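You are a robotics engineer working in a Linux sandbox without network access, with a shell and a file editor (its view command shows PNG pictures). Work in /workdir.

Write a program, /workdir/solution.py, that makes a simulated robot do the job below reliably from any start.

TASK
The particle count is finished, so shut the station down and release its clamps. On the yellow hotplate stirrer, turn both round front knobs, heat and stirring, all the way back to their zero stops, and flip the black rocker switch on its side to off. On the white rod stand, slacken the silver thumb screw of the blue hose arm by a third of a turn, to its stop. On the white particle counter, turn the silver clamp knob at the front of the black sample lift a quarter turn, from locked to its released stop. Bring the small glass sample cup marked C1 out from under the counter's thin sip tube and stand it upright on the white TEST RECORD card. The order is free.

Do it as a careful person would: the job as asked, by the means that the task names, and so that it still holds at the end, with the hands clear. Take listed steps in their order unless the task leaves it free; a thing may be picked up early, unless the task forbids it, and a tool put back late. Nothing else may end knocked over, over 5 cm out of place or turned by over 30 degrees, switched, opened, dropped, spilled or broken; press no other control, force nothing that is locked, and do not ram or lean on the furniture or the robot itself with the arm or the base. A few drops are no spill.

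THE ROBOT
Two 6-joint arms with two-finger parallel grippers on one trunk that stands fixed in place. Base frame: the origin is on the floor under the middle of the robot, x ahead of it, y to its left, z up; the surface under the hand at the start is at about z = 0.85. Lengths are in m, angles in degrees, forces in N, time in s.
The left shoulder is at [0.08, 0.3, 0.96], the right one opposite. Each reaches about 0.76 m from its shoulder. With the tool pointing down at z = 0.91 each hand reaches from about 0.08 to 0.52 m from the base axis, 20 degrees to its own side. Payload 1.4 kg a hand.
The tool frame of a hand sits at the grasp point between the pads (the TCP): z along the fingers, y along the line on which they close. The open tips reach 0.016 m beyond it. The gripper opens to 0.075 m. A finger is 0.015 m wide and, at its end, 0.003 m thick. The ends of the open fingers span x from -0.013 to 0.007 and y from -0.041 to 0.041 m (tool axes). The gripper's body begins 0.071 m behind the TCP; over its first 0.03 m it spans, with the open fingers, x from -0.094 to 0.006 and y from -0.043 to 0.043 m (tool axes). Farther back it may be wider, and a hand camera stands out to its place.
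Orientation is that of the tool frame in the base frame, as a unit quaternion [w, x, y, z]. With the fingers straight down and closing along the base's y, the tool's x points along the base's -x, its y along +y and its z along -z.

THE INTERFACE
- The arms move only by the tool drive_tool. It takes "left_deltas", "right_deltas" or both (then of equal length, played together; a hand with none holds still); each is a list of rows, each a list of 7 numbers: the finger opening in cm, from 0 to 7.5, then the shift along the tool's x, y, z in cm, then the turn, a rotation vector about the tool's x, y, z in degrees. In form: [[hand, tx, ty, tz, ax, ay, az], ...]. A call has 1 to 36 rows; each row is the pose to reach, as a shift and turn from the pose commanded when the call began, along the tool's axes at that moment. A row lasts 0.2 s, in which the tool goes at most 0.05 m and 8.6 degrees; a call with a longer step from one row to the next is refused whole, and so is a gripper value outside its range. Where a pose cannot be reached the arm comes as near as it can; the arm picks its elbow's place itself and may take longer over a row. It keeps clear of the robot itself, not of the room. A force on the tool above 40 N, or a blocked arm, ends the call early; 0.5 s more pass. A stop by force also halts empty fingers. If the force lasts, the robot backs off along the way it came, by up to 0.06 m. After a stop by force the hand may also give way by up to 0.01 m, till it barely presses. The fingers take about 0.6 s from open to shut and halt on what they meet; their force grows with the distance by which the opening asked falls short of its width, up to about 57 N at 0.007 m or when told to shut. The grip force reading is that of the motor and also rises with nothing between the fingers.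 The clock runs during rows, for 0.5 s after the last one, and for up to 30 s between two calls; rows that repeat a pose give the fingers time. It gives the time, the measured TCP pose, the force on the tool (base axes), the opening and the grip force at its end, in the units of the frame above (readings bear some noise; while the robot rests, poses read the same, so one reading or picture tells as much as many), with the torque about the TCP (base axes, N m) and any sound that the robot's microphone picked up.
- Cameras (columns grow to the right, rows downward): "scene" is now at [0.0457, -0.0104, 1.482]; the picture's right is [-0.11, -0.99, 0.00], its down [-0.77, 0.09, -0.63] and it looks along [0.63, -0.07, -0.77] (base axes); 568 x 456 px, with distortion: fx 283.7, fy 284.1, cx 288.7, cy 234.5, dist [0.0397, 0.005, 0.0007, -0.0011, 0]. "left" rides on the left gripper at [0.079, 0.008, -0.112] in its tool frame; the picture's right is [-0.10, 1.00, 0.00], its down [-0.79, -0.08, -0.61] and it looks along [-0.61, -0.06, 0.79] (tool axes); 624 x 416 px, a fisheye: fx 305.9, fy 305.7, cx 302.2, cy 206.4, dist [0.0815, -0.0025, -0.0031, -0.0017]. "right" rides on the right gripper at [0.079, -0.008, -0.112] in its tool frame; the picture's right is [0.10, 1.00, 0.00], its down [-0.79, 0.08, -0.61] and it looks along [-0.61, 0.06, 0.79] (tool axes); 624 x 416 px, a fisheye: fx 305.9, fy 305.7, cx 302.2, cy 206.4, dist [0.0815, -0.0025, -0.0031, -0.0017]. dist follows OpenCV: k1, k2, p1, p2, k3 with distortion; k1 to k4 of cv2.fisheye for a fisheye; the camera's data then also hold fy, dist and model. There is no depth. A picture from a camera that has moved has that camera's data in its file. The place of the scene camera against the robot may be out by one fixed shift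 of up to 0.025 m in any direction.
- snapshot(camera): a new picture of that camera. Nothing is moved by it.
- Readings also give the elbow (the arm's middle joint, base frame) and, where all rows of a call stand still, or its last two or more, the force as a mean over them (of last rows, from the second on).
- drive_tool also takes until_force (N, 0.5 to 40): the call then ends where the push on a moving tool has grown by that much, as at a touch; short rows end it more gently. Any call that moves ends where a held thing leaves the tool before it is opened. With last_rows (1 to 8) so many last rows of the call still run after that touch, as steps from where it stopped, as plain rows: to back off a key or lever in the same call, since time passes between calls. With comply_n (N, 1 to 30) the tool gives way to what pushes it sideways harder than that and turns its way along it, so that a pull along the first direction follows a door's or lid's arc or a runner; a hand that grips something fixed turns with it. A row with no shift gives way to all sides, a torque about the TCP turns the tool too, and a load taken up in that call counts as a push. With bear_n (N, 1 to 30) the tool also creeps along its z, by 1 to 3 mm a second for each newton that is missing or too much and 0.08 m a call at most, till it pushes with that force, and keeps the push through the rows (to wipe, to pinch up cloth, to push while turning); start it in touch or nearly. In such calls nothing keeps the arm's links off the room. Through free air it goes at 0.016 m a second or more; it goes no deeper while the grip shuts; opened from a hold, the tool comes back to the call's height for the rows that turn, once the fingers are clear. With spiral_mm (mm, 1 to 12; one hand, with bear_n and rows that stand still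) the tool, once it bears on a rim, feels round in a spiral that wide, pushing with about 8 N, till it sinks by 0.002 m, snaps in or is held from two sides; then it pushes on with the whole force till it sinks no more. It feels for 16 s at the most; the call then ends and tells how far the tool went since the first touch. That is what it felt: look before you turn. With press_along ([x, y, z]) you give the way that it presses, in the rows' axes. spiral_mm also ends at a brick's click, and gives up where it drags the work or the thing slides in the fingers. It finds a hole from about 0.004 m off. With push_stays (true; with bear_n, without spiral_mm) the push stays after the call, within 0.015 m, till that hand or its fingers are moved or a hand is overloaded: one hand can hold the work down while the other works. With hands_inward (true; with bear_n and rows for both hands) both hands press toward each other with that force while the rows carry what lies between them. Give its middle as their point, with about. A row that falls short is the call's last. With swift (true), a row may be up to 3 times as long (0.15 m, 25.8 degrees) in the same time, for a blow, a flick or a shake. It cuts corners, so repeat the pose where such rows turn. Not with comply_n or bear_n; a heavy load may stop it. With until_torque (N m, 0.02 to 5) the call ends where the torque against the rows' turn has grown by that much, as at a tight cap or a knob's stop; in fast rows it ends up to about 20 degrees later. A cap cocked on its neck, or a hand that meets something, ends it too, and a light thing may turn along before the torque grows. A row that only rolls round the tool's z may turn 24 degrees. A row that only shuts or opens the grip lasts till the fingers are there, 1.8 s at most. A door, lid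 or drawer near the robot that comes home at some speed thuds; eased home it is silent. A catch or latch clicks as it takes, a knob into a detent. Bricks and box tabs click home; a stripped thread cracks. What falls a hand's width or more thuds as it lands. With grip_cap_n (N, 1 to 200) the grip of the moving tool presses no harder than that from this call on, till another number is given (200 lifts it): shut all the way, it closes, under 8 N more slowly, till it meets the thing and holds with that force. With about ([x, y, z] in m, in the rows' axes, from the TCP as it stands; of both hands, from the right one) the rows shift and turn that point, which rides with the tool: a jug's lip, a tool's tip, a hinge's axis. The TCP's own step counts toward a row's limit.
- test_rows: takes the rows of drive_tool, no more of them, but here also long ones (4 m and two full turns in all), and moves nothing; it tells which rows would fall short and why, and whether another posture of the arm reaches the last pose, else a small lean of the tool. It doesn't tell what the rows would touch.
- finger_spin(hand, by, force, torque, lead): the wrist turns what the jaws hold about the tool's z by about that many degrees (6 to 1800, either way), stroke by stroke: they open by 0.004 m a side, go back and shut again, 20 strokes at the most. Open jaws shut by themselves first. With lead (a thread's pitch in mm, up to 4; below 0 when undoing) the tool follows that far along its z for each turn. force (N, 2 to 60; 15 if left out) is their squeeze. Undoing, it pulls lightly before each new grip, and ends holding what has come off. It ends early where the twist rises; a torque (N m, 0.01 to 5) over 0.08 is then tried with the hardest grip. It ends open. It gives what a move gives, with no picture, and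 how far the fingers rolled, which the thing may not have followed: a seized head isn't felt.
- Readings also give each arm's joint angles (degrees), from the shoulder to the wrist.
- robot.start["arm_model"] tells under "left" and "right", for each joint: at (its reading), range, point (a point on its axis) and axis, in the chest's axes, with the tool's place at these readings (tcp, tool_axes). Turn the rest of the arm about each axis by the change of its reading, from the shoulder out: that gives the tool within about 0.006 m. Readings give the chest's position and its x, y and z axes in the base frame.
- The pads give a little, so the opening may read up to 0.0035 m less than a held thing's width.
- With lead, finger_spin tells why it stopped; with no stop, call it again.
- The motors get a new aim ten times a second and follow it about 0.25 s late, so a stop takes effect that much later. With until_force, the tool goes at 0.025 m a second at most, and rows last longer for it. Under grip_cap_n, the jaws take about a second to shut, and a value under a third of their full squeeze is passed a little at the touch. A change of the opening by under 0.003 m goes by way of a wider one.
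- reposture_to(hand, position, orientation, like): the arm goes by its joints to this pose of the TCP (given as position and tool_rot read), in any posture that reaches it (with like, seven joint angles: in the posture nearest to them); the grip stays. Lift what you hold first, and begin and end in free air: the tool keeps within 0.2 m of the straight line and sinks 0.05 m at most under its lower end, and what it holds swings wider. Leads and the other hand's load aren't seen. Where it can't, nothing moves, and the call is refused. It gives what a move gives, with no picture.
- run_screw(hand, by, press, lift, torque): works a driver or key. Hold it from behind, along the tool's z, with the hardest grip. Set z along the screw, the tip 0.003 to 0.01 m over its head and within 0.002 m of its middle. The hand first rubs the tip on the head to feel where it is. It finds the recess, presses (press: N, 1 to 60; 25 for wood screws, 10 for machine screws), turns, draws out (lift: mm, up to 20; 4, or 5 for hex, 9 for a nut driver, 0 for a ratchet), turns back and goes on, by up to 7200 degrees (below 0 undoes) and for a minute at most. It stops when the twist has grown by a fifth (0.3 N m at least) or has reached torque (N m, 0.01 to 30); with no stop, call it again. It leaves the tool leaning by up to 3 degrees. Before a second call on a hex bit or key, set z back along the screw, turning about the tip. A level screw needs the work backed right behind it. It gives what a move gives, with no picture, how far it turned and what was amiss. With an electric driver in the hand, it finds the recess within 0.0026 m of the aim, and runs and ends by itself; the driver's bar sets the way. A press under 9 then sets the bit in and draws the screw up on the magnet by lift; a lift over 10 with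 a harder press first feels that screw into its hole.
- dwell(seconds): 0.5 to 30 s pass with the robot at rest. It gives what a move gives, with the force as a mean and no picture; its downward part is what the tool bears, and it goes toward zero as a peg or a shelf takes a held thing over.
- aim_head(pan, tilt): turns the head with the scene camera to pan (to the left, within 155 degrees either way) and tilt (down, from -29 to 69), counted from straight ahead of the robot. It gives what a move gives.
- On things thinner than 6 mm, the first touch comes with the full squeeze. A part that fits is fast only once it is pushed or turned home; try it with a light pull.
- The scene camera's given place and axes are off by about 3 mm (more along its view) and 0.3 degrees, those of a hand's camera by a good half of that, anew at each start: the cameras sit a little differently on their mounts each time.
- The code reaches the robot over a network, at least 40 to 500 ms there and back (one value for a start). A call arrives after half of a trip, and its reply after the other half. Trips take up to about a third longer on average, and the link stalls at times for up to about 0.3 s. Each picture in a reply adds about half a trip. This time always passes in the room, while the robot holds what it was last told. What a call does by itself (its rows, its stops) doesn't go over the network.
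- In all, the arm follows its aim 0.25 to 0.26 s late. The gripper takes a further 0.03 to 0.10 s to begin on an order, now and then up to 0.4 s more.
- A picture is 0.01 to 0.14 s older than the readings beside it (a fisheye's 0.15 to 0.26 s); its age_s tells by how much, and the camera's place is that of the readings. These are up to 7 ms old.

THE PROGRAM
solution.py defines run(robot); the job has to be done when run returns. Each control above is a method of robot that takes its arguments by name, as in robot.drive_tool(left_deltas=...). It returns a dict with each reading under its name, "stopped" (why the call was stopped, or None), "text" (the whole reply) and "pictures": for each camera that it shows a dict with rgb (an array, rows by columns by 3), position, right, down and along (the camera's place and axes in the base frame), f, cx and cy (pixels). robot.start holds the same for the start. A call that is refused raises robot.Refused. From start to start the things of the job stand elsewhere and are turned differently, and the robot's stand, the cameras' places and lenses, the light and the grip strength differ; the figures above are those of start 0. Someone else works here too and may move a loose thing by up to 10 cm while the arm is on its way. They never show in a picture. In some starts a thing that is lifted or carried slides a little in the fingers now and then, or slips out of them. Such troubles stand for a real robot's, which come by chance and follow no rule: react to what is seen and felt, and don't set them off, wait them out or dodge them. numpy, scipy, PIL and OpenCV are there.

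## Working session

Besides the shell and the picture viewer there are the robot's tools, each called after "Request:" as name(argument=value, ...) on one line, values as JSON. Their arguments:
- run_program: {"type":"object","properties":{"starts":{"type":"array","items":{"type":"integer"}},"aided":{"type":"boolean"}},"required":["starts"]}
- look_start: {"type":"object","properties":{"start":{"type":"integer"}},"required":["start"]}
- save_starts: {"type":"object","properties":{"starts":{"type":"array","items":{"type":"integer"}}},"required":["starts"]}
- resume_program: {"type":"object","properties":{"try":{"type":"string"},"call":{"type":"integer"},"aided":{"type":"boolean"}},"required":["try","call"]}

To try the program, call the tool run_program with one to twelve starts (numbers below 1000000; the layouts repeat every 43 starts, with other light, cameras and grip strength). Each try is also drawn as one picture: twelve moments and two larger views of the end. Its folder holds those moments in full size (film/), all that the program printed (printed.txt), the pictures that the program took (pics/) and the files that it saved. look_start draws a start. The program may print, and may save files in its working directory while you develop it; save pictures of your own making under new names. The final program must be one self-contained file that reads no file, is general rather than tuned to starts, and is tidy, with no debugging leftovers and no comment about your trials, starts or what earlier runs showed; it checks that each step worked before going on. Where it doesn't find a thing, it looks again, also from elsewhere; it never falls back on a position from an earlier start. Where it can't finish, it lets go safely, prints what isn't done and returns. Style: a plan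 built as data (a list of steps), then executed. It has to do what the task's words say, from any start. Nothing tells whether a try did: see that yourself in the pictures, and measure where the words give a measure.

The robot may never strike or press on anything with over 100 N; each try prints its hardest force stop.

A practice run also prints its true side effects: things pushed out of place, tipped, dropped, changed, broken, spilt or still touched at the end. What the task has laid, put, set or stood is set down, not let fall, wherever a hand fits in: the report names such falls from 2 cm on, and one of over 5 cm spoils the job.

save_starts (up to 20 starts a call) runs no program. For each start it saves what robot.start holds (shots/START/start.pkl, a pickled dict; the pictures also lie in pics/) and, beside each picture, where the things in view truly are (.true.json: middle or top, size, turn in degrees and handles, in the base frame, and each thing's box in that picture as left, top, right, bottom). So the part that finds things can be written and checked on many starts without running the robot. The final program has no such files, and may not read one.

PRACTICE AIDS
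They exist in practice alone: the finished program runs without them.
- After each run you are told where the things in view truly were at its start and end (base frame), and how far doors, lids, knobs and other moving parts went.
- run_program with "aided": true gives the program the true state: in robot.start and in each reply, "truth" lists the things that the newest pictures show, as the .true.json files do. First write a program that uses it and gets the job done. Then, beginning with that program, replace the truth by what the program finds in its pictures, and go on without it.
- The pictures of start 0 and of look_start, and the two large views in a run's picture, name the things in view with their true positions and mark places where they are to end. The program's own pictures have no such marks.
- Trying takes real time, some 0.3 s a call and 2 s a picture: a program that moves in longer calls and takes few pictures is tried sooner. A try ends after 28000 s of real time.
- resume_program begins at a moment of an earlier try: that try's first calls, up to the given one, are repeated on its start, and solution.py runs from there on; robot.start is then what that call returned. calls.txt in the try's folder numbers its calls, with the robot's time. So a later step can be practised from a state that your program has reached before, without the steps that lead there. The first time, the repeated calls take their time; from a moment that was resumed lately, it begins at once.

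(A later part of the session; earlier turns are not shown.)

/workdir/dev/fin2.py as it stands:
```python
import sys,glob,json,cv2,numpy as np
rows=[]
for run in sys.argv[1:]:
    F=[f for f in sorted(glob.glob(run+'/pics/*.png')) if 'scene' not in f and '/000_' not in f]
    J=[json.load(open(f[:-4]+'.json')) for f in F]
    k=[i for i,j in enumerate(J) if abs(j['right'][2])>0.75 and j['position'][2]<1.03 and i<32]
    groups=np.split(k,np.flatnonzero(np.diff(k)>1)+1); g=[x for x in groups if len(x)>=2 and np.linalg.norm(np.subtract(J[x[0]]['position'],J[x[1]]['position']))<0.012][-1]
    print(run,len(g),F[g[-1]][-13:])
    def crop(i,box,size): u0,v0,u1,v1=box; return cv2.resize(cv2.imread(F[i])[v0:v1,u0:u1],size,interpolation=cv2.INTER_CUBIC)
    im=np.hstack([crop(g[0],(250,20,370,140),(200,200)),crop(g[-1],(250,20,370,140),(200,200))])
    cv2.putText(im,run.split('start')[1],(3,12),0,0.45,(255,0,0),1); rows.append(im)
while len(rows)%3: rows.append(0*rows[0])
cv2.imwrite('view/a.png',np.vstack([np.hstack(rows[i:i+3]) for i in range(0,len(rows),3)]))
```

Request:
run_program(starts=[8041,8043,8044,8046,8047,8048,8049,8050,8051,8083])

```text
start 8041: the program ran to its end; ended at 368 s after 211 calls; force stops 0; side effects: none; picture: runs/056_start8041/film.png
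truly, at the start (base frame, m): heat knob middle [0.548, 0.191, 0.901], turned to 120.0 degrees (shut 0.0, open 270.0); stirring knob middle [0.551, 0.107, 0.901], turned to 135.0 degrees (shut 0.0, open 270.0); arm thumb screw middle [0.655, -0.008, 1.152], turned to 0.0 degrees (shut 0.0, open 120.0); lift clamp knob middle [0.543, -0.394, 0.902], turned to 0.0 degrees (shut 0.0, open 90.0); sample cup middle [0.573, -0.287, 0.892], turned -170.0 degrees; test record card middle [0.43, -0.197, 0.851], turned 148.0 degrees; sample lift middle [0.584, -0.352, 0.884], slid to -0.0 (shut 0.0, open 0.035); control key middle [0.513, -0.542, 0.873], slid to -0.0 (shut 0.0, open 0.003); shift key middle [0.533, -0.549, 0.874], slid to -0.0 (shut 0.0, open 0.003); caps lock key middle [0.551, -0.541, 0.876], slid to -0.0 (shut 0.0, open 0.003); function key middle [0.516, -0.563, 0.873], slid to -0.0 (shut 0.0, open 0.003); tab key middle [0.57, -0.537, 0.878], slid to -0.0 (shut 0.0, open 0.003); grave key middle [0.588, -0.53, 0.88], slid to -0.0 (shut 0.0, open 0.003); system key middle [0.518, -0.582, 0.873], slid to -0.0 (shut 0.0, open 0.003); escape key middle [0.605, -0.527, 0.882], slid to -0.0 (shut 0.0, open 0.003); letter a key middle [0.554, -0.567, 0.876], slid to -0.0 (shut 0.0, open 0.003)
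truly, at the end (base frame, m): heat knob middle [0.548, 0.191, 0.901], turned to 0.0 degrees (shut 0.0, open 270.0); stirring knob middle [0.551, 0.107, 0.901], turned to 0.0 degrees (shut 0.0, open 270.0); arm thumb screw middle [0.655, -0.007, 1.083], turned to 120.0 degrees (shut 0.0, open 120.0); lift clamp knob middle [0.543, -0.394, 0.902], turned to 90.0 degrees (shut 0.0, open 90.0); sample cup middle [0.431, -0.195, 0.87], turned -170.0 degrees; test record card middle [0.433, -0.196, 0.851], turned 148.0 degrees; control key middle [0.513, -0.542, 0.873], slid to -0.0 (shut 0.0, open 0.003); function key middle [0.516, -0.563, 0.873], slid to -0.0 (shut 0.0, open 0.003); shift key middle [0.533, -0.549, 0.874], slid to -0.0 (shut 0.0, open 0.003); system key middle [0.518, -0.582, 0.873], slid to -0.0 (shut 0.0, open 0.003); sample lift middle [0.584, -0.352, 0.884], slid to -0.0 (shut 0.0, open 0.035); caps lock key middle [0.551, -0.541, 0.876], slid to -0.0 (shut 0.0, open 0.003); alt key middle [0.521, -0.6, 0.873], slid to -0.0 (shut 0.0, open 0.003); letter z key middle [0.537, -0.579, 0.874], slid to -0.0 (shut 0.0, open 0.003); tab key middle [0.57, -0.537, 0.878], slid to -0.0 (shut 0.0, open 0.003); letter a key middle [0.554, -0.567, 0.876], slid to -0.0 (shut 0.0, open 0.003)
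truly, parts that move: heat knob turns from 0 (shut) to 270 (open) degrees: 120 at the start, -0 to 120 on the way, 0 at the end; stirring knob turns from 0 (shut) to 270 (open) degrees: 135 at the start, -0 to 135 on the way, 0 at the end; arm thumb screw turns from 0 (shut) to 120 (open) degrees: 0 at the start, 0 to 120 on the way, 120 at the end; lift clamp knob turns from 0 (shut) to 90 (open) degrees: 0 at the start, 0 to 90 on the way, 90 at the end; sample lift slides from 0 (shut) to 35 (open) mm: -0 at the start, -0 to -0 on the way, -0 at the end; control key slides from 0 (shut) to 3 (open) mm: -0 at the start, -0 to -0 on the way, -0 at the end; shift key slides from 0 (shut) to 3 (open) mm: -0 at the start, -0 to -0 on the way, -0 at the end; caps lock key slides from 0 (shut) to 3 (open) mm: -0 at the start, -0 to -0 on the way, -0 at the end

start 8043: the program ran to its end; ended at 398 s after 248 calls; force stops 0; side effects: none; picture: runs/056_start8043/film.png
truly, at the start (base frame, m): heat knob middle [0.498, -0.009, 0.901], turned to 120.0 degrees (shut 0.0, open 270.0); stirring knob middle [0.501, -0.093, 0.901], turned to 135.0 degrees (shut 0.0, open 270.0); stirrer power switch middle [0.625, 0.061, 0.902], turned to 13.0 degrees (shut -13.0, open 13.0); arm thumb screw middle [0.605, -0.208, 1.152], turned to 0.0 degrees (shut 0.0, open 120.0); lift clamp knob middle [0.493, -0.594, 0.902], turned to 0.0 degrees (shut 0.0, open 90.0); sample cup middle [0.533, -0.477, 0.892], turned 95.0 degrees; test record card middle [0.365, -0.247, 0.851], turned 150.0 degrees; sample lift middle [0.534, -0.552, 0.884], slid to -0.0 (shut 0.0, open 0.035); tube stand middle [0.705, -0.248, 1.21], turned -90.0 degrees; hotplate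 stirrer middle [0.649, -0.044, 0.9], turned -87.0 degrees; blue hose arm middle [0.636, -0.175, 1.165], turned to 0.0 degrees (shut 0.0, open 110.0); big beaker middle [0.676, -0.034, 1.03], turned -38.0 degrees; tote lid middle [0.595, -0.425, 0.539], turned -90.0 degrees
truly, at the end (base frame, m): heat knob middle [0.498, -0.009, 0.901], turned to 0.0 degrees (shut 0.0, open 270.0); stirring knob middle [0.501, -0.093, 0.901], turned to 0.0 degrees (shut 0.0, open 270.0); stirrer power switch middle [0.626, 0.061, 0.902], turned to -13.0 degrees (shut -13.0, open 13.0); arm thumb screw middle [0.605, -0.208, 1.083], turned to 120.0 degrees (shut 0.0, open 120.0); lift clamp knob middle [0.493, -0.594, 0.902], turned to 90.0 degrees (shut 0.0, open 90.0); sample cup middle [0.363, -0.245, 0.87], turned 94.0 degrees; test record card middle [0.366, -0.247, 0.851], turned 150.0 degrees; sample lift middle [0.534, -0.552, 0.884], slid to -0.0 (shut 0.0, open 0.035); blue hose arm middle [0.636, -0.175, 1.097], turned to -0.0 degrees (shut 0.0, open 110.0)
truly, parts that move: heat knob turns from 0 (shut) to 270 (open) degrees: 120 at the start, -0 to 120.5 on the way, 0 at the end; stirring knob turns from 0 (shut) to 270 (open) degrees: 135 at the start, -0 to 135 on the way, 0 at the end; stirrer power switch turns from -13 (shut) to 13 (open) degrees: 13 at the start, -13 to 13 on the way, -13 at the end; arm thumb screw turns from 0 (shut) to 120 (open) degrees: 0 at the start, 0 to 120 on the way, 120 at the end; lift clamp knob turns from 0 (shut) to 90 (open) degrees: 0 at the start, 0 to 90 on the way, 90 at the end; sample lift slides from 0 (shut) to 35 (open) mm: -0 at the start, -0 to -0 on the way, -0 at the end; blue hose arm turns from 0 (shut)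 to 110 (open) degrees: 0 at the start, 0 to 2.3 on the way, -0 at the end; boss sleeve slides from -250 (shut) to 300 (open) mm: -0 at the start, -68.4 to -0 on the way, -68.4 at the end

start 8044: the program ran to its end; ended at 361 s after 219 calls; force stops 0; side effects: none; picture: runs/056_start8044/film.png
truly, at the start (base frame, m): heat knob middle [0.598, 0.141, 0.901], turned to 120.0 degrees (shut 0.0, open 270.0); stirring knob middle [0.601, 0.057, 0.901], turned to 135.0 degrees (shut 0.0, open 270.0); arm thumb screw middle [0.705, -0.058, 1.152], turned to 0.0 degrees (shut 0.0, open 120.0); lift clamp knob middle [0.593, -0.444, 0.902], turned to 0.0 degrees (shut 0.0, open 90.0); sample cup middle [0.64, -0.331, 0.892], turned 44.0 degrees; test record card middle [0.538, -0.183, 0.851], turned 145.0 degrees; sample lift middle [0.634, -0.402, 0.884], slid to -0.0 (shut 0.0, open 0.035); control key middle [0.563, -0.592, 0.873], slid to -0.0 (shut 0.0, open 0.003); shift key middle [0.583, -0.599, 0.874], slid to -0.0 (shut 0.0, open 0.003); function key middle [0.566, -0.613, 0.873], slid to -0.0 (shut 0.0, open 0.003); caps lock key middle [0.601, -0.591, 0.876], slid to -0.0 (shut 0.0, open 0.003); tab key middle [0.62, -0.587, 0.878], slid to -0.0 (shut 0.0, open 0.003); grave key middle [0.638, -0.58, 0.88], slid to -0.0 (shut 0.0, open 0.003); system key middle [0.568, -0.632, 0.873], slid to -0.0 (shut 0.0, open 0.003); escape key middle [0.655, -0.577, 0.882], slid to -0.0 (shut 0.0, open 0.003); letter a key middle [0.604, -0.617, 0.876], slid to -0.0 (shut 0.0, open 0.003)
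truly, at the end (base frame, m): heat knob middle [0.598, 0.141, 0.901], turned to 0.0 degrees (shut 0.0, open 270.0); stirring knob middle [0.601, 0.057, 0.901], turned to 0.0 degrees (shut 0.0, open 270.0); arm thumb screw middle [0.706, -0.057, 1.083], turned to 120.0 degrees (shut 0.0, open 120.0); lift clamp knob middle [0.593, -0.444, 0.902], turned to 90.0 degrees (shut 0.0, open 90.0); sample cup middle [0.538, -0.182, 0.87], turned 43.0 degrees; test record card middle [0.54, -0.183, 0.851], turned 145.0 degrees; control key middle [0.563, -0.592, 0.873], slid to -0.0 (shut 0.0, open 0.003); sample lift middle [0.634, -0.402, 0.884], slid to -0.0 (shut 0.0, open 0.035); function key middle [0.566, -0.613, 0.873], slid to -0.0 (shut 0.0, open 0.003); shift key middle [0.583, -0.599, 0.874], slid to -0.0 (shut 0.0, open 0.003); system key middle [0.568, -0.632, 0.873], slid to -0.0 (shut 0.0, open 0.003); caps lock key middle [0.601, -0.591, 0.876], slid to -0.0 (shut 0.0, open 0.003)
truly, parts that move: heat knob turns from 0 (shut) to 270 (open) degrees: 120 at the start, -0 to 120 on the way, 0 at the end; stirring knob turns from 0 (shut) to 270 (open) degrees: 135 at the start, -0 to 135.2 on the way, 0 at the end; arm thumb screw turns from 0 (shut) to 120 (open) degrees: 0 at the start, 0 to 120 on the way, 120 at the end; lift clamp knob turns from 0 (shut) to 90 (open) degrees: 0 at the start, 0 to 90 on the way, 90 at the end; sample lift slides from 0 (shut) to 35 (open) mm: -0 at the start, -0 to -0 on the way, -0 at the end; control key slides from 0 (shut) to 3 (open) mm: -0 at the start, -0 to -0 on the way, -0 at the end; shift key slides from 0 (shut) to 3 (open) mm: -0 at the start, -0 to -0 on the way, -0 at the end; function key slides from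 0 (shut) to 3 (open) mm: -0 at the start, -0 to -0 on the way, -0 at the end

start 8046: the program ran to its end; ended at 408 s after 253 calls; force stops 0; side effects: none; picture: runs/056_start8046/film.png
truly, at the start (base frame, m): heat knob middle [0.648, 0.241, 0.901], turned to 120.0 degrees (shut 0.0, open 270.0); stirring knob middle [0.651, 0.157, 0.901], turned to 135.0 degrees (shut 0.0, open 270.0); arm thumb screw middle [0.755, 0.042, 1.152], turned to 0.0 degrees (shut 0.0, open 120.0); lift clamp knob middle [0.643, -0.344, 0.902], turned to 0.0 degrees (shut 0.0, open 90.0); sample cup middle [0.662, -0.251, 0.892], turned -137.0 degrees; test record card middle [0.567, -0.137, 0.851], turned -174.0 degrees; sample lift middle [0.684, -0.302, 0.884], slid to -0.0 (shut 0.0, open 0.035); control key middle [0.613, -0.492, 0.873], slid to -0.0 (shut 0.0, open 0.003); function key middle [0.616, -0.513, 0.873], slid to -0.0 (shut 0.0, open 0.003); shift key middle [0.633, -0.499, 0.874], slid to -0.0 (shut 0.0, open 0.003); caps lock key middle [0.651, -0.491, 0.876], slid to -0.0 (shut 0.0, open 0.003); system key middle [0.618, -0.532, 0.873], slid to -0.0 (shut 0.0, open 0.003); tab key middle [0.67, -0.487, 0.878], slid to -0.0 (shut 0.0, open 0.003); letter z key middle [0.637, -0.529, 0.874], slid to -0.0 (shut 0.0, open 0.003); alt key middle [0.621, -0.55, 0.873], slid to -0.0 (shut 0.0, open 0.003); letter a key middle [0.654, -0.517, 0.876], slid to -0.0 (shut 0.0, open 0.003)
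truly, at the end (base frame, m): heat knob middle [0.648, 0.241, 0.901], turned to 0.0 degrees (shut 0.0, open 270.0); stirring knob middle [0.651, 0.157, 0.901], turned to 0.0 degrees (shut 0.0, open 270.0); stirrer power switch middle [0.776, 0.311, 0.902], turned to -13.0 degrees (shut -13.0, open 13.0); arm thumb screw middle [0.755, 0.042, 1.085], turned to 120.0 degrees (shut 0.0, open 120.0); lift clamp knob middle [0.643, -0.344, 0.902], turned to 90.0 degrees (shut 0.0, open 90.0); sample cup middle [0.566, -0.136, 0.87], turned -137.0 degrees; test record card middle [0.569, -0.136, 0.851], turned -174.0 degrees; control key middle [0.613, -0.492, 0.873], slid to -0.0 (shut 0.0, open 0.003); function key middle [0.616, -0.513, 0.873], slid to -0.0 (shut 0.0, open 0.003); system key middle [0.618, -0.532, 0.873], slid to -0.0 (shut 0.0, open 0.003); shift key middle [0.633, -0.499, 0.874], slid to -0.0 (shut 0.0, open 0.003); alt key middle [0.621, -0.55, 0.873], slid to -0.0 (shut 0.0, open 0.003); letter z key middle [0.637, -0.529, 0.874], slid to -0.0 (shut 0.0, open 0.003); caps lock key middle [0.651, -0.491, 0.876], slid to -0.0 (shut 0.0, open 0.003)
truly, parts that move: heat knob turns from 0 (shut) to 270 (open) degrees: 120 at the start, -0 to 120 on the way, 0 at the end; stirring knob turns from 0 (shut) to 270 (open) degrees: 135 at the start, -0 to 135 on the way, 0 at the end; arm thumb screw turns from 0 (shut) to 120 (open) degrees: 0 at the start, 0 to 120 on the way, 120 at the end; lift clamp knob turns from 0 (shut) to 90 (open) degrees: 0 at the start, 0 to 90 on the way, 90 at the end; sample lift slides from 0 (shut) to 35 (open) mm: -0 at the start, -0 to -0 on the way, -0 at the end; control key slides from 0 (shut) to 3 (open) mm: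 -0 at the start, -0 to -0 on the way, -0 at the end; function key slides from 0 (shut) to 3 (open) mm: -0 at the start, -0 to -0 on the way, -0 at the end; shift key slides from 0 (shut) to 3 (open) mm: -0 at the start, -0 to -0 on the way, -0 at the end

start 8047: the program ran to its end; ended at 357 s after 222 calls; force stops 0; side effects: none; picture: runs/056_start8047/film.png
truly, at the start (base frame, m): heat knob middle [0.648, 0.241, 0.901], turned to 120.0 degrees (shut 0.0, open 270.0); stirring knob middle [0.651, 0.157, 0.901], turned to 135.0 degrees (shut 0.0, open 270.0); arm thumb screw middle [0.755, 0.042, 1.152], turned to 0.0 degrees (shut 0.0, open 120.0); lift clamp knob middle [0.643, -0.344, 0.902], turned to 0.0 degrees (shut 0.0, open 90.0); sample cup middle [0.667, -0.23, 0.892], turned 68.0 degrees; test record card middle [0.532, -0.154, 0.851], turned -62.0 degrees; sample lift middle [0.684, -0.302, 0.884], slid to -0.0 (shut 0.0, open 0.035); control key middle [0.613, -0.492, 0.873], slid to -0.0 (shut 0.0, open 0.003); function key middle [0.616, -0.513, 0.873], slid to -0.0 (shut 0.0, open 0.003); shift key middle [0.633, -0.499, 0.874], slid to -0.0 (shut 0.0, open 0.003); caps lock key middle [0.651, -0.491, 0.876], slid to -0.0 (shut 0.0, open 0.003); system key middle [0.618, -0.532, 0.873], slid to -0.0 (shut 0.0, open 0.003); tab key middle [0.67, -0.487, 0.878], slid to -0.0 (shut 0.0, open 0.003); letter z key middle [0.637, -0.529, 0.874], slid to -0.0 (shut 0.0, open 0.003); alt key middle [0.621, -0.55, 0.873], slid to -0.0 (shut 0.0, open 0.003); letter a key middle [0.654, -0.517, 0.876], slid to -0.0 (shut 0.0, open 0.003)
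truly, at the end (base frame, m): heat knob middle [0.648, 0.241, 0.901], turned to 0.0 degrees (shut 0.0, open 270.0); stirring knob middle [0.651, 0.157, 0.901], turned to 0.0 degrees (shut 0.0, open 270.0); stirrer power switch middle [0.776, 0.311, 0.902], turned to -13.0 degrees (shut -13.0, open 13.0); arm thumb screw middle [0.756, 0.042, 1.085], turned to 119.9 degrees (shut 0.0, open 120.0); lift clamp knob middle [0.643, -0.344, 0.902], turned to 90.0 degrees (shut 0.0, open 90.0); sample cup middle [0.532, -0.152, 0.87], turned 68.0 degrees; test record card middle [0.533, -0.154, 0.851], turned -62.0 degrees; control key middle [0.613, -0.492, 0.873], slid to -0.0 (shut 0.0, open 0.003); function key middle [0.616, -0.513, 0.873], slid to -0.0 (shut 0.0, open 0.003); system key middle [0.618, -0.532, 0.873], slid to -0.0 (shut 0.0, open 0.003); shift key middle [0.633, -0.499, 0.874], slid to -0.0 (shut 0.0, open 0.003); alt key middle [0.621, -0.55, 0.873], slid to -0.0 (shut 0.0, open 0.003)
truly, parts that move: heat knob turns from 0 (shut) to 270 (open) degrees: 120 at the start, -0 to 120 on the way, 0 at the end; stirring knob turns from 0 (shut) to 270 (open) degrees: 135 at the start, -0 to 135 on the way, 0 at the end; arm thumb screw turns from 0 (shut) to 120 (open) degrees: 0 at the start, 0 to 120 on the way, 119.9 at the end; lift clamp knob turns from 0 (shut) to 90 (open) degrees: 0 at the start, 0 to 90 on the way, 90 at the end; sample lift slides from 0 (shut) to 35 (open) mm: -0 at the start, -0 to -0 on the way, -0 at the end; control key slides from 0 (shut) to 3 (open) mm: -0 at the start, -0 to -0 on the way, -0 at the end; function key slides from 0 (shut) to 3 (open) mm: -0 at the start, -0 to -0 on the way, -0 at the end; shift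 key slides from 0 (shut) to 3 (open) mm: -0 at the start, -0 to -0 on the way, -0 at the end

start 8048: the program ran to its end; ended at 453 s after 270 calls; force stops 0; side effects: none; picture: runs/056_start8048/film.png
truly, at the start (base frame, m): heat knob middle [0.548, 0.141, 0.901], turned to 120.0 degrees (shut 0.0, open 270.0); stirring knob middle [0.551, 0.057, 0.901], turned to 135.0 degrees (shut 0.0, open 270.0); arm thumb screw middle [0.655, -0.058, 1.152], turned to 0.0 degrees (shut 0.0, open 120.0); lift clamp knob middle [0.543, -0.444, 0.902], turned to 0.0 degrees (shut 0.0, open 90.0); sample cup middle [0.598, -0.336, 0.892], turned -177.0 degrees; test record card middle [0.41, -0.09, 0.851], turned 147.0 degrees; sample lift middle [0.584, -0.402, 0.884], slid to -0.0 (shut 0.0, open 0.035); control key middle [0.513, -0.592, 0.873], slid to -0.0 (shut 0.0, open 0.003); shift key middle [0.533, -0.599, 0.874], slid to -0.0 (shut 0.0, open 0.003); caps lock key middle [0.551, -0.591, 0.876], slid to -0.0 (shut 0.0, open 0.003); tab key middle [0.57, -0.587, 0.878], slid to -0.0 (shut 0.0, open 0.003); function key middle [0.516, -0.613, 0.873], slid to -0.0 (shut 0.0, open 0.003); grave key middle [0.588, -0.58, 0.88], slid to -0.0 (shut 0.0, open 0.003); escape key middle [0.605, -0.577, 0.882], slid to -0.0 (shut 0.0, open 0.003); system key middle [0.518, -0.632, 0.873], slid to -0.0 (shut 0.0, open 0.003); letter a key middle [0.554, -0.617, 0.876], slid to -0.0 (shut 0.0, open 0.003)
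truly, at the end (base frame, m): heat knob middle [0.548, 0.141, 0.901], turned to 0.0 degrees (shut 0.0, open 270.0); stirring knob middle [0.551, 0.057, 0.901], turned to 0.0 degrees (shut 0.0, open 270.0); arm thumb screw middle [0.655, -0.058, 1.084], turned to 120.0 degrees (shut 0.0, open 120.0); lift clamp knob middle [0.543, -0.444, 0.902], turned to 90.0 degrees (shut 0.0, open 90.0); sample cup middle [0.411, -0.09, 0.87], turned -176.0 degrees; test record card middle [0.411, -0.089, 0.851], turned 147.0 degrees; sample lift middle [0.584, -0.402, 0.884], slid to -0.0 (shut 0.0, open 0.035); control key middle [0.513, -0.592, 0.873], slid to -0.0 (shut 0.0, open 0.003); function key middle [0.516, -0.613, 0.873], slid to -0.0 (shut 0.0, open 0.003); shift key middle [0.533, -0.599, 0.874], slid to -0.0 (shut 0.0, open 0.003); caps lock key middle [0.551, -0.591, 0.876], slid to -0.0 (shut 0.0, open 0.003); system key middle [0.518, -0.632, 0.873], slid to -0.0 (shut 0.0, open 0.003); tab key middle [0.57, -0.587, 0.878], slid to -0.0 (shut 0.0, open 0.003); letter z key middle [0.537, -0.629, 0.874], slid to -0.0 (shut 0.0, open 0.003); alt key middle [0.521, -0.65, 0.873], slid to -0.0 (shut 0.0, open 0.003); letter a key middle [0.554, -0.617, 0.876], slid to -0.0 (shut 0.0, open 0.003)
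truly, parts that move: heat knob turns from 0 (shut) to 270 (open) degrees: 120 at the start, -0 to 120.1 on the way, 0 at the end; stirring knob turns from 0 (shut) to 270 (open) degrees: 135 at the start, -0 to 135 on the way, 0 at the end; arm thumb screw turns from 0 (shut) to 120 (open) degrees: 0 at the start, 0 to 120 on the way, 120 at the end; lift clamp knob turns from 0 (shut) to 90 (open) degrees: 0 at the start, 0 to 90 on the way, 90 at the end; sample lift slides from 0 (shut) to 35 (open) mm: -0 at the start, -0 to -0 on the way, -0 at the end; control key slides from 0 (shut) to 3 (open) mm: -0 at the start, -0 to -0 on the way, -0 at the end; shift key slides from 0 (shut) to 3 (open) mm: -0 at the start, -0 to -0 on the way, -0 at the end; caps lock key slides from 0 (shut) to 3 (open) mm: -0 at the start, -0 to -0 on the way, -0 at the end

start 8049: the program ran to its end; ended at 511 s after 333 calls; force stops 0; side effects: none; picture: runs/056_start8049/film.png
truly, at the start (base frame, m): heat knob middle [0.548, -0.159, 0.901], turned to 120.0 degrees (shut 0.0, open 270.0); stirring knob middle [0.551, -0.243, 0.901], turned to 135.0 degrees (shut 0.0, open 270.0); stirrer power switch middle [0.675, -0.089, 0.902], turned to 13.0 degrees (shut -13.0, open 13.0); arm thumb screw middle [0.655, -0.358, 1.152], turned to 0.0 degrees (shut 0.0, open 120.0); sample cup middle [0.59, -0.62, 0.892], turned 81.0 degrees; test record card middle [0.392, -0.496, 0.851], turned -87.0 degrees; hotplate stirrer middle [0.699, -0.194, 0.9], turned -87.0 degrees; tube stand middle [0.755, -0.398, 1.21], turned -90.0 degrees; big beaker middle [0.726, -0.184, 1.03], turned -38.0 degrees; blue hose arm middle [0.686, -0.325, 1.165], turned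 to 0.0 degrees (shut 0.0, open 110.0); sample lift middle [0.584, -0.702, 0.884], slid to -0.0 (shut 0.0, open 0.035)
truly, at the end (base frame, m): heat knob middle [0.548, -0.159, 0.901], turned to 0.0 degrees (shut 0.0, open 270.0); stirring knob middle [0.551, -0.243, 0.901], turned to 0.0 degrees (shut 0.0, open 270.0); stirrer power switch middle [0.676, -0.089, 0.902], turned to -13.0 degrees (shut -13.0, open 13.0); arm thumb screw middle [0.655, -0.358, 1.084], turned to 120.0 degrees (shut 0.0, open 120.0); lift clamp knob middle [0.543, -0.744, 0.902], turned to 90.0 degrees (shut 0.0, open 90.0); sample cup middle [0.393, -0.498, 0.87], turned 81.0 degrees; test record card middle [0.394, -0.497, 0.851], turned -88.0 degrees; blue hose arm middle [0.686, -0.325, 1.097], turned to -0.0 degrees (shut 0.0, open 110.0)
truly, parts that move: heat knob turns from 0 (shut) to 270 (open) degrees: 120 at the start, -0 to 120 on the way, 0 at the end; stirring knob turns from 0 (shut) to 270 (open) degrees: 135 at the start, -0 to 135 on the way, 0 at the end; stirrer power switch turns from -13 (shut) to 13 (open) degrees: 13 at the start, -13 to 13 on the way, -13 at the end; arm thumb screw turns from 0 (shut) to 120 (open) degrees: 0 at the start, 0 to 120 on the way, 120 at the end; blue hose arm turns from 0 (shut) to 110 (open) degrees: 0 at the start, 0 to 3.8 on the way, -0 at the end; sample lift slides from 0 (shut) to 35 (open) mm: -0 at the start, -0 to -0 on the way, -0 at the end; lift clamp knob turns from 0 (shut) to 90 (open) degrees: 0 at the start, 0 to 90 on the way, 90 at the end; boss sleeve slides from -250 (shut) to 300 (open) mm: -0 at the start, -68 to -0 on the way, -68 at the end

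start 8050: the program ran to its end; ended at 429 s after 243 calls; force stops 0; side effects: none; picture: runs/056_start8050/film.png
truly, at the start (base frame, m): heat knob middle [0.598, 0.191, 0.901], turned to 120.0 degrees (shut 0.0, open 270.0); stirring knob middle [0.601, 0.107, 0.901], turned to 135.0 degrees (shut 0.0, open 270.0); arm thumb screw middle [0.705, -0.008, 1.152], turned to 0.0 degrees (shut 0.0, open 120.0); lift clamp knob middle [0.593, -0.394, 0.902], turned to 0.0 degrees (shut 0.0, open 90.0); sample cup middle [0.639, -0.311, 0.892], turned -44.0 degrees; test record card middle [0.466, -0.193, 0.851], turned 111.0 degrees; sample lift middle [0.634, -0.352, 0.884], slid to -0.0 (shut 0.0, open 0.035); control key middle [0.563, -0.542, 0.873], slid to -0.0 (shut 0.0, open 0.003); shift key middle [0.583, -0.549, 0.874], slid to -0.0 (shut 0.0, open 0.003); function key middle [0.566, -0.563, 0.873], slid to -0.0 (shut 0.0, open 0.003); caps lock key middle [0.601, -0.541, 0.876], slid to -0.0 (shut 0.0, open 0.003); tab key middle [0.62, -0.537, 0.878], slid to -0.0 (shut 0.0, open 0.003); system key middle [0.568, -0.582, 0.873], slid to -0.0 (shut 0.0, open 0.003); grave key middle [0.638, -0.53, 0.88], slid to -0.0 (shut 0.0, open 0.003); letter z key middle [0.587, -0.579, 0.874], slid to -0.0 (shut 0.0, open 0.003); letter a key middle [0.604, -0.567, 0.876], slid to -0.0 (shut 0.0, open 0.003)
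truly, at the end (base frame, m): heat knob middle [0.598, 0.191, 0.901], turned to 0.1 degrees (shut 0.0, open 270.0); stirring knob middle [0.601, 0.107, 0.901], turned to 0.0 degrees (shut 0.0, open 270.0); stirrer power switch middle [0.726, 0.261, 0.902], turned to -13.0 degrees (shut -13.0, open 13.0); arm thumb screw middle [0.707, -0.009, 1.084], turned to 120.0 degrees (shut 0.0, open 120.0); lift clamp knob middle [0.593, -0.394, 0.902], turned to 90.0 degrees (shut 0.0, open 90.0); sample cup middle [0.472, -0.19, 0.87], turned -44.0 degrees; test record card middle [0.469, -0.192, 0.851], turned 111.0 degrees; control key middle [0.563, -0.542, 0.873], slid to -0.0 (shut 0.0, open 0.003); function key middle [0.566, -0.563, 0.873], slid to -0.0 (shut 0.0, open 0.003); shift key middle [0.583, -0.549, 0.874], slid to -0.0 (shut 0.0, open 0.003); system key middle [0.568, -0.582, 0.873], slid to -0.0 (shut 0.0, open 0.003); sample lift middle [0.634, -0.352, 0.884], slid to -0.0 (shut 0.0, open 0.035); caps lock key middle [0.601, -0.541, 0.876], slid to -0.0 (shut 0.0, open 0.003); alt key middle [0.571, -0.6, 0.873], slid to -0.0 (shut 0.0, open 0.003); letter z key middle [0.587, -0.579, 0.874], slid to -0.0 (shut 0.0, open 0.003); letter a key middle [0.604, -0.567, 0.876], slid to -0.0 (shut 0.0, open 0.003)
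truly, parts that move: heat knob turns from 0 (shut) to 270 (open) degrees: 120 at the start, -0 to 120 on the way, 0.1 at the end; stirring knob turns from 0 (shut) to 270 (open) degrees: 135 at the start, -0 to 135 on the way, 0 at the end; arm thumb screw turns from 0 (shut) to 120 (open) degrees: 0 at the start, 0 to 120 on the way, 120 at the end; lift clamp knob turns from 0 (shut) to 90 (open) degrees: 0 at the start, 0 to 90 on the way, 90 at the end; sample lift slides from 0 (shut) to 35 (open) mm: -0 at the start, -0 to 1.1 on the way, -0 at the end; control key slides from 0 (shut) to 3 (open) mm: -0 at the start, -0 to -0 on the way, -0 at the end; shift key slides from 0 (shut) to 3 (open) mm: -0 at the start, -0 to -0 on the way, -0 at the end; function key slides from 0 (shut) to 3 (open) mm: -0 at the start, -0 to -0 on the way, -0 at the end

start 8051: the program ran to its end; ended at 385 s after 221 calls; force stops 0; side effects: none; picture: runs/056_start8051/film.png
truly, at the start (base frame, m): heat knob middle [0.648, 0.191, 0.901], turned to 120.0 degrees (shut 0.0, open 270.0); stirring knob middle [0.651, 0.107, 0.901], turned to 135.0 degrees (shut 0.0, open 270.0); arm thumb screw middle [0.755, -0.008, 1.152], turned to 0.0 degrees (shut 0.0, open 120.0); lift clamp knob middle [0.643, -0.394, 0.902], turned to 0.0 degrees (shut 0.0, open 90.0); sample cup middle [0.667, -0.278, 0.892], turned 152.0 degrees; test record card middle [0.533, 0.028, 0.851], turned -44.0 degrees; sample lift middle [0.684, -0.352, 0.884], slid to -0.0 (shut 0.0, open 0.035); control key middle [0.613, -0.542, 0.873], slid to -0.0 (shut 0.0, open 0.003); function key middle [0.616, -0.563, 0.873], slid to -0.0 (shut 0.0, open 0.003); shift key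 middle [0.633, -0.549, 0.874], slid to -0.0 (shut 0.0, open 0.003); caps lock key middle [0.651, -0.541, 0.876], slid to -0.0 (shut 0.0, open 0.003); system key middle [0.618, -0.582, 0.873], slid to -0.0 (shut 0.0, open 0.003); tab key middle [0.67, -0.537, 0.878], slid to -0.0 (shut 0.0, open 0.003); letter z key middle [0.637, -0.579, 0.874], slid to -0.0 (shut 0.0, open 0.003); grave key middle [0.688, -0.53, 0.88], slid to -0.0 (shut 0.0, open 0.003); letter a key middle [0.654, -0.567, 0.876], slid to -0.0 (shut 0.0, open 0.003)
truly, at the end (base frame, m): heat knob middle [0.648, 0.191, 0.901], turned to 0.0 degrees (shut 0.0, open 270.0); stirring knob middle [0.651, 0.107, 0.901], turned to 0.0 degrees (shut 0.0, open 270.0); arm thumb screw middle [0.756, -0.006, 1.08], turned to 120.0 degrees (shut 0.0, open 120.0); lift clamp knob middle [0.643, -0.394, 0.902], turned to 90.0 degrees (shut 0.0, open 90.0); sample cup middle [0.531, 0.026, 0.87], turned 151.0 degrees; test record card middle [0.534, 0.029, 0.851], turned -44.0 degrees; control key middle [0.613, -0.542, 0.873], slid to -0.0 (shut 0.0, open 0.003); function key middle [0.616, -0.563, 0.873], slid to -0.0 (shut 0.0, open 0.003); shift key middle [0.633, -0.549, 0.874], slid to -0.0 (shut 0.0, open 0.003)
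truly, parts that move: heat knob turns from 0 (shut) to 270 (open) degrees: 120 at the start, -0 to 120 on the way, 0 at the end; stirring knob turns from 0 (shut) to 270 (open) degrees: 135 at the start, -0 to 135 on the way, 0 at the end; arm thumb screw turns from 0 (shut) to 120 (open) degrees: 0 at the start, 0 to 120 on the way, 120 at the end; lift clamp knob turns from 0 (shut) to 90 (open) degrees: 0 at the start, 0 to 90 on the way, 90 at the end; sample lift slides from 0 (shut) to 35 (open) mm: -0 at the start, -0 to -0 on the way, -0 at the end; control key slides from 0 (shut) to 3 (open) mm: -0 at the start, -0 to -0 on the way, -0 at the end; function key slides from 0 (shut) to 3 (open) mm: -0 at the start, -0 to -0 on the way, -0 at the end; shift key slides from 0 (shut) to 3 (open) mm: -0 at the start, -0 to -0 on the way, -0 at the end

start 8083: the program ran to its end; ended at 426 s after 239 calls; force stops 0; side effects: none; picture: runs/056_start8083/film.png
truly, at the start (base frame, m): heat knob middle [0.598, 0.191, 0.901], turned to 120.0 degrees (shut 0.0, open 270.0); stirring knob middle [0.601, 0.107, 0.901], turned to 135.0 degrees (shut 0.0, open 270.0); arm thumb screw middle [0.705, -0.008, 1.152], turned to 0.0 degrees (shut 0.0, open 120.0); lift clamp knob middle [0.593, -0.394, 0.902], turned to 0.0 degrees (shut 0.0, open 90.0); sample cup middle [0.619, -0.293, 0.892], turned -164.0 degrees; test record card middle [0.444, 0.009, 0.851], turned -84.0 degrees; sample lift middle [0.634, -0.352, 0.884], slid to -0.0 (shut 0.0, open 0.035); control key middle [0.563, -0.542, 0.873], slid to -0.0 (shut 0.0, open 0.003); shift key middle [0.583, -0.549, 0.874], slid to -0.0 (shut 0.0, open 0.003); function key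 middle [0.566, -0.563, 0.873], slid to -0.0 (shut 0.0, open 0.003); caps lock key middle [0.601, -0.541, 0.876], slid to -0.0 (shut 0.0, open 0.003); tab key middle [0.62, -0.537, 0.878], slid to -0.0 (shut 0.0, open 0.003); system key middle [0.568, -0.582, 0.873], slid to -0.0 (shut 0.0, open 0.003); grave key middle [0.638, -0.53, 0.88], slid to -0.0 (shut 0.0, open 0.003); letter z key middle [0.587, -0.579, 0.874], slid to -0.0 (shut 0.0, open 0.003); letter a key middle [0.604, -0.567, 0.876], slid to -0.0 (shut 0.0, open 0.003)
truly, at the end (base frame, m): heat knob middle [0.598, 0.191, 0.901], turned to 0.0 degrees (shut 0.0, open 270.0); stirring knob middle [0.601, 0.107, 0.901], turned to 0.0 degrees (shut 0.0, open 270.0); stirrer power switch middle [0.726, 0.261, 0.902], turned to -13.0 degrees (shut -13.0, open 13.0); arm thumb screw middle [0.705, -0.008, 1.084], turned to 120.0 degrees (shut 0.0, open 120.0); lift clamp knob middle [0.593, -0.394, 0.902], turned to 90.0 degrees (shut 0.0, open 90.0); sample cup middle [0.446, 0.009, 0.87], turned -164.0 degrees; test record card middle [0.445, 0.01, 0.851], turned -84.0 degrees; control key middle [0.563, -0.542, 0.873], slid to -0.0 (shut 0.0, open 0.003); function key middle [0.566, -0.563, 0.873], slid to -0.0 (shut 0.0, open 0.003); shift key middle [0.583, -0.549, 0.874], slid to -0.0 (shut 0.0, open 0.003); system key middle [0.568, -0.582, 0.873], slid to -0.0 (shut 0.0, open 0.003); sample lift middle [0.634, -0.352, 0.884], slid to -0.0 (shut 0.0, open 0.035); caps lock key middle [0.601, -0.541, 0.876], slid to -0.0 (shut 0.0, open 0.003); alt key middle [0.571, -0.6, 0.873], slid to -0.0 (shut 0.0, open 0.003); letter z key middle [0.587, -0.579, 0.874], slid to -0.0 (shut 0.0, open 0.003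); tab key middle [0.62, -0.537, 0.878], slid to -0.0 (shut 0.0, open 0.003)
truly, parts that move: heat knob turns from 0 (shut) to 270 (open) degrees: 120 at the start, -0 to 120.3 on the way, 0 at the end; stirring knob turns from 0 (shut) to 270 (open) degrees: 135 at the start, -0 to 135 on the way, 0 at the end; arm thumb screw turns from 0 (shut) to 120 (open) degrees: 0 at the start, 0 to 120 on the way, 120 at the end; lift clamp knob turns from 0 (shut) to 90 (open) degrees: 0 at the start, 0 to 90 on the way, 90 at the end; sample lift slides from 0 (shut) to 35 (open) mm: -0 at the start, -0 to -0 on the way, -0 at the end; control key slides from 0 (shut) to 3 (open) mm: -0 at the start, -0 to -0 on the way, -0 at the end; shift key slides from 0 (shut) to 3 (open) mm: -0 at the start, -0 to -0 on the way, -0 at the end; function key slides from 0 (shut) to 3 (open) mm: -0 at the start, -0 to -0 on the way, -0 at the end
```

```bash
cd /workdir && for d in runs/056_*; do echo -n "$(wc -c < $d/printed.txt) "; done; echo; cat runs/056_*/printed.txt | sort | uniq -c | head; python dev/fin2.py runs/056_* | wc -l
```

```text
0 0 0 0 0 0 0 0 0 0 
10
```

View /workdir/view/a.png

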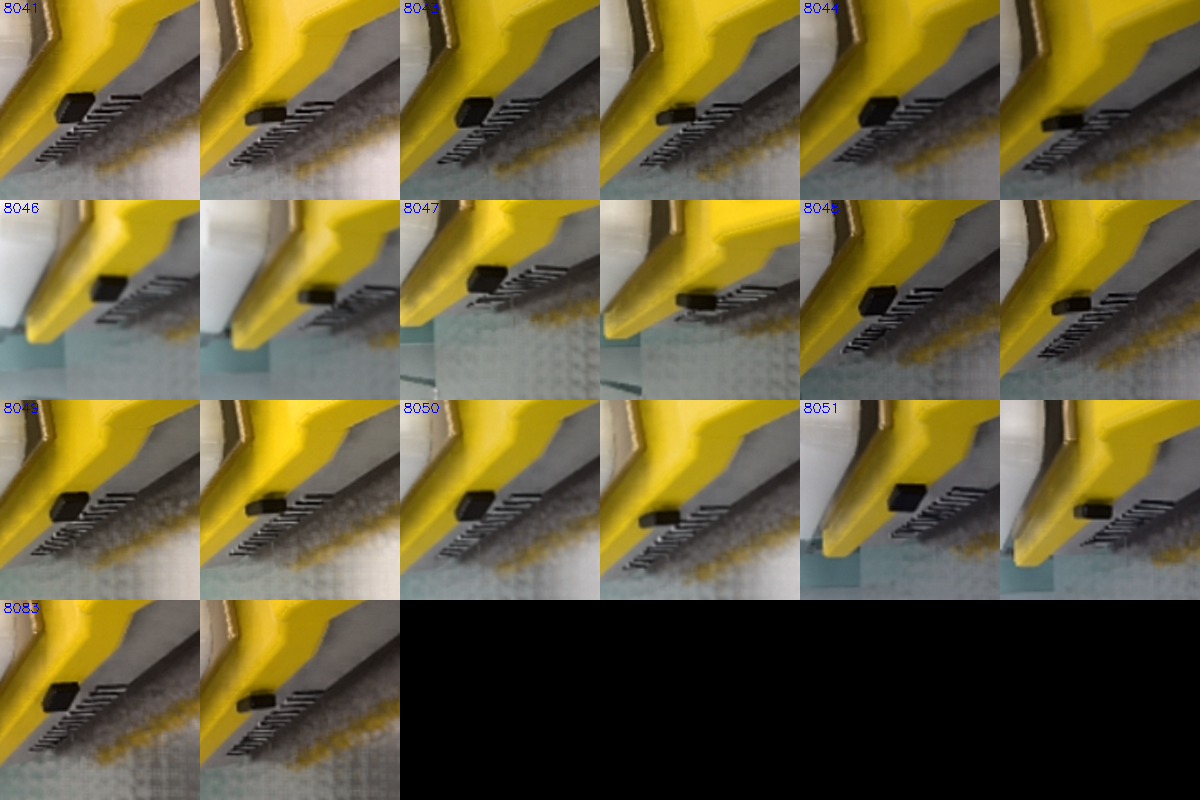

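```bash
cd /workdir && cmp solution.py dev/clean_053.py && echo same && python3 -m py_compile solution.py && echo compiles && wc -l solution.py && grep -nE "open\(|pickle|truth|imwrite|\.save\(|np\.load|start ?[0-9]+|trial" solution.py | head -20; grep -n "print(" solution.py; ls
```

```text
same
compiles
1930 solution.py
1921:    print(f"Not done: {step.title} ({reason})")
1929:            print("Not begun: " + "; ".join(later.title for later in PLAN[index + 1:]))
__pycache__
dev
pics
runs
shots
solution.py
src
start0
view
```

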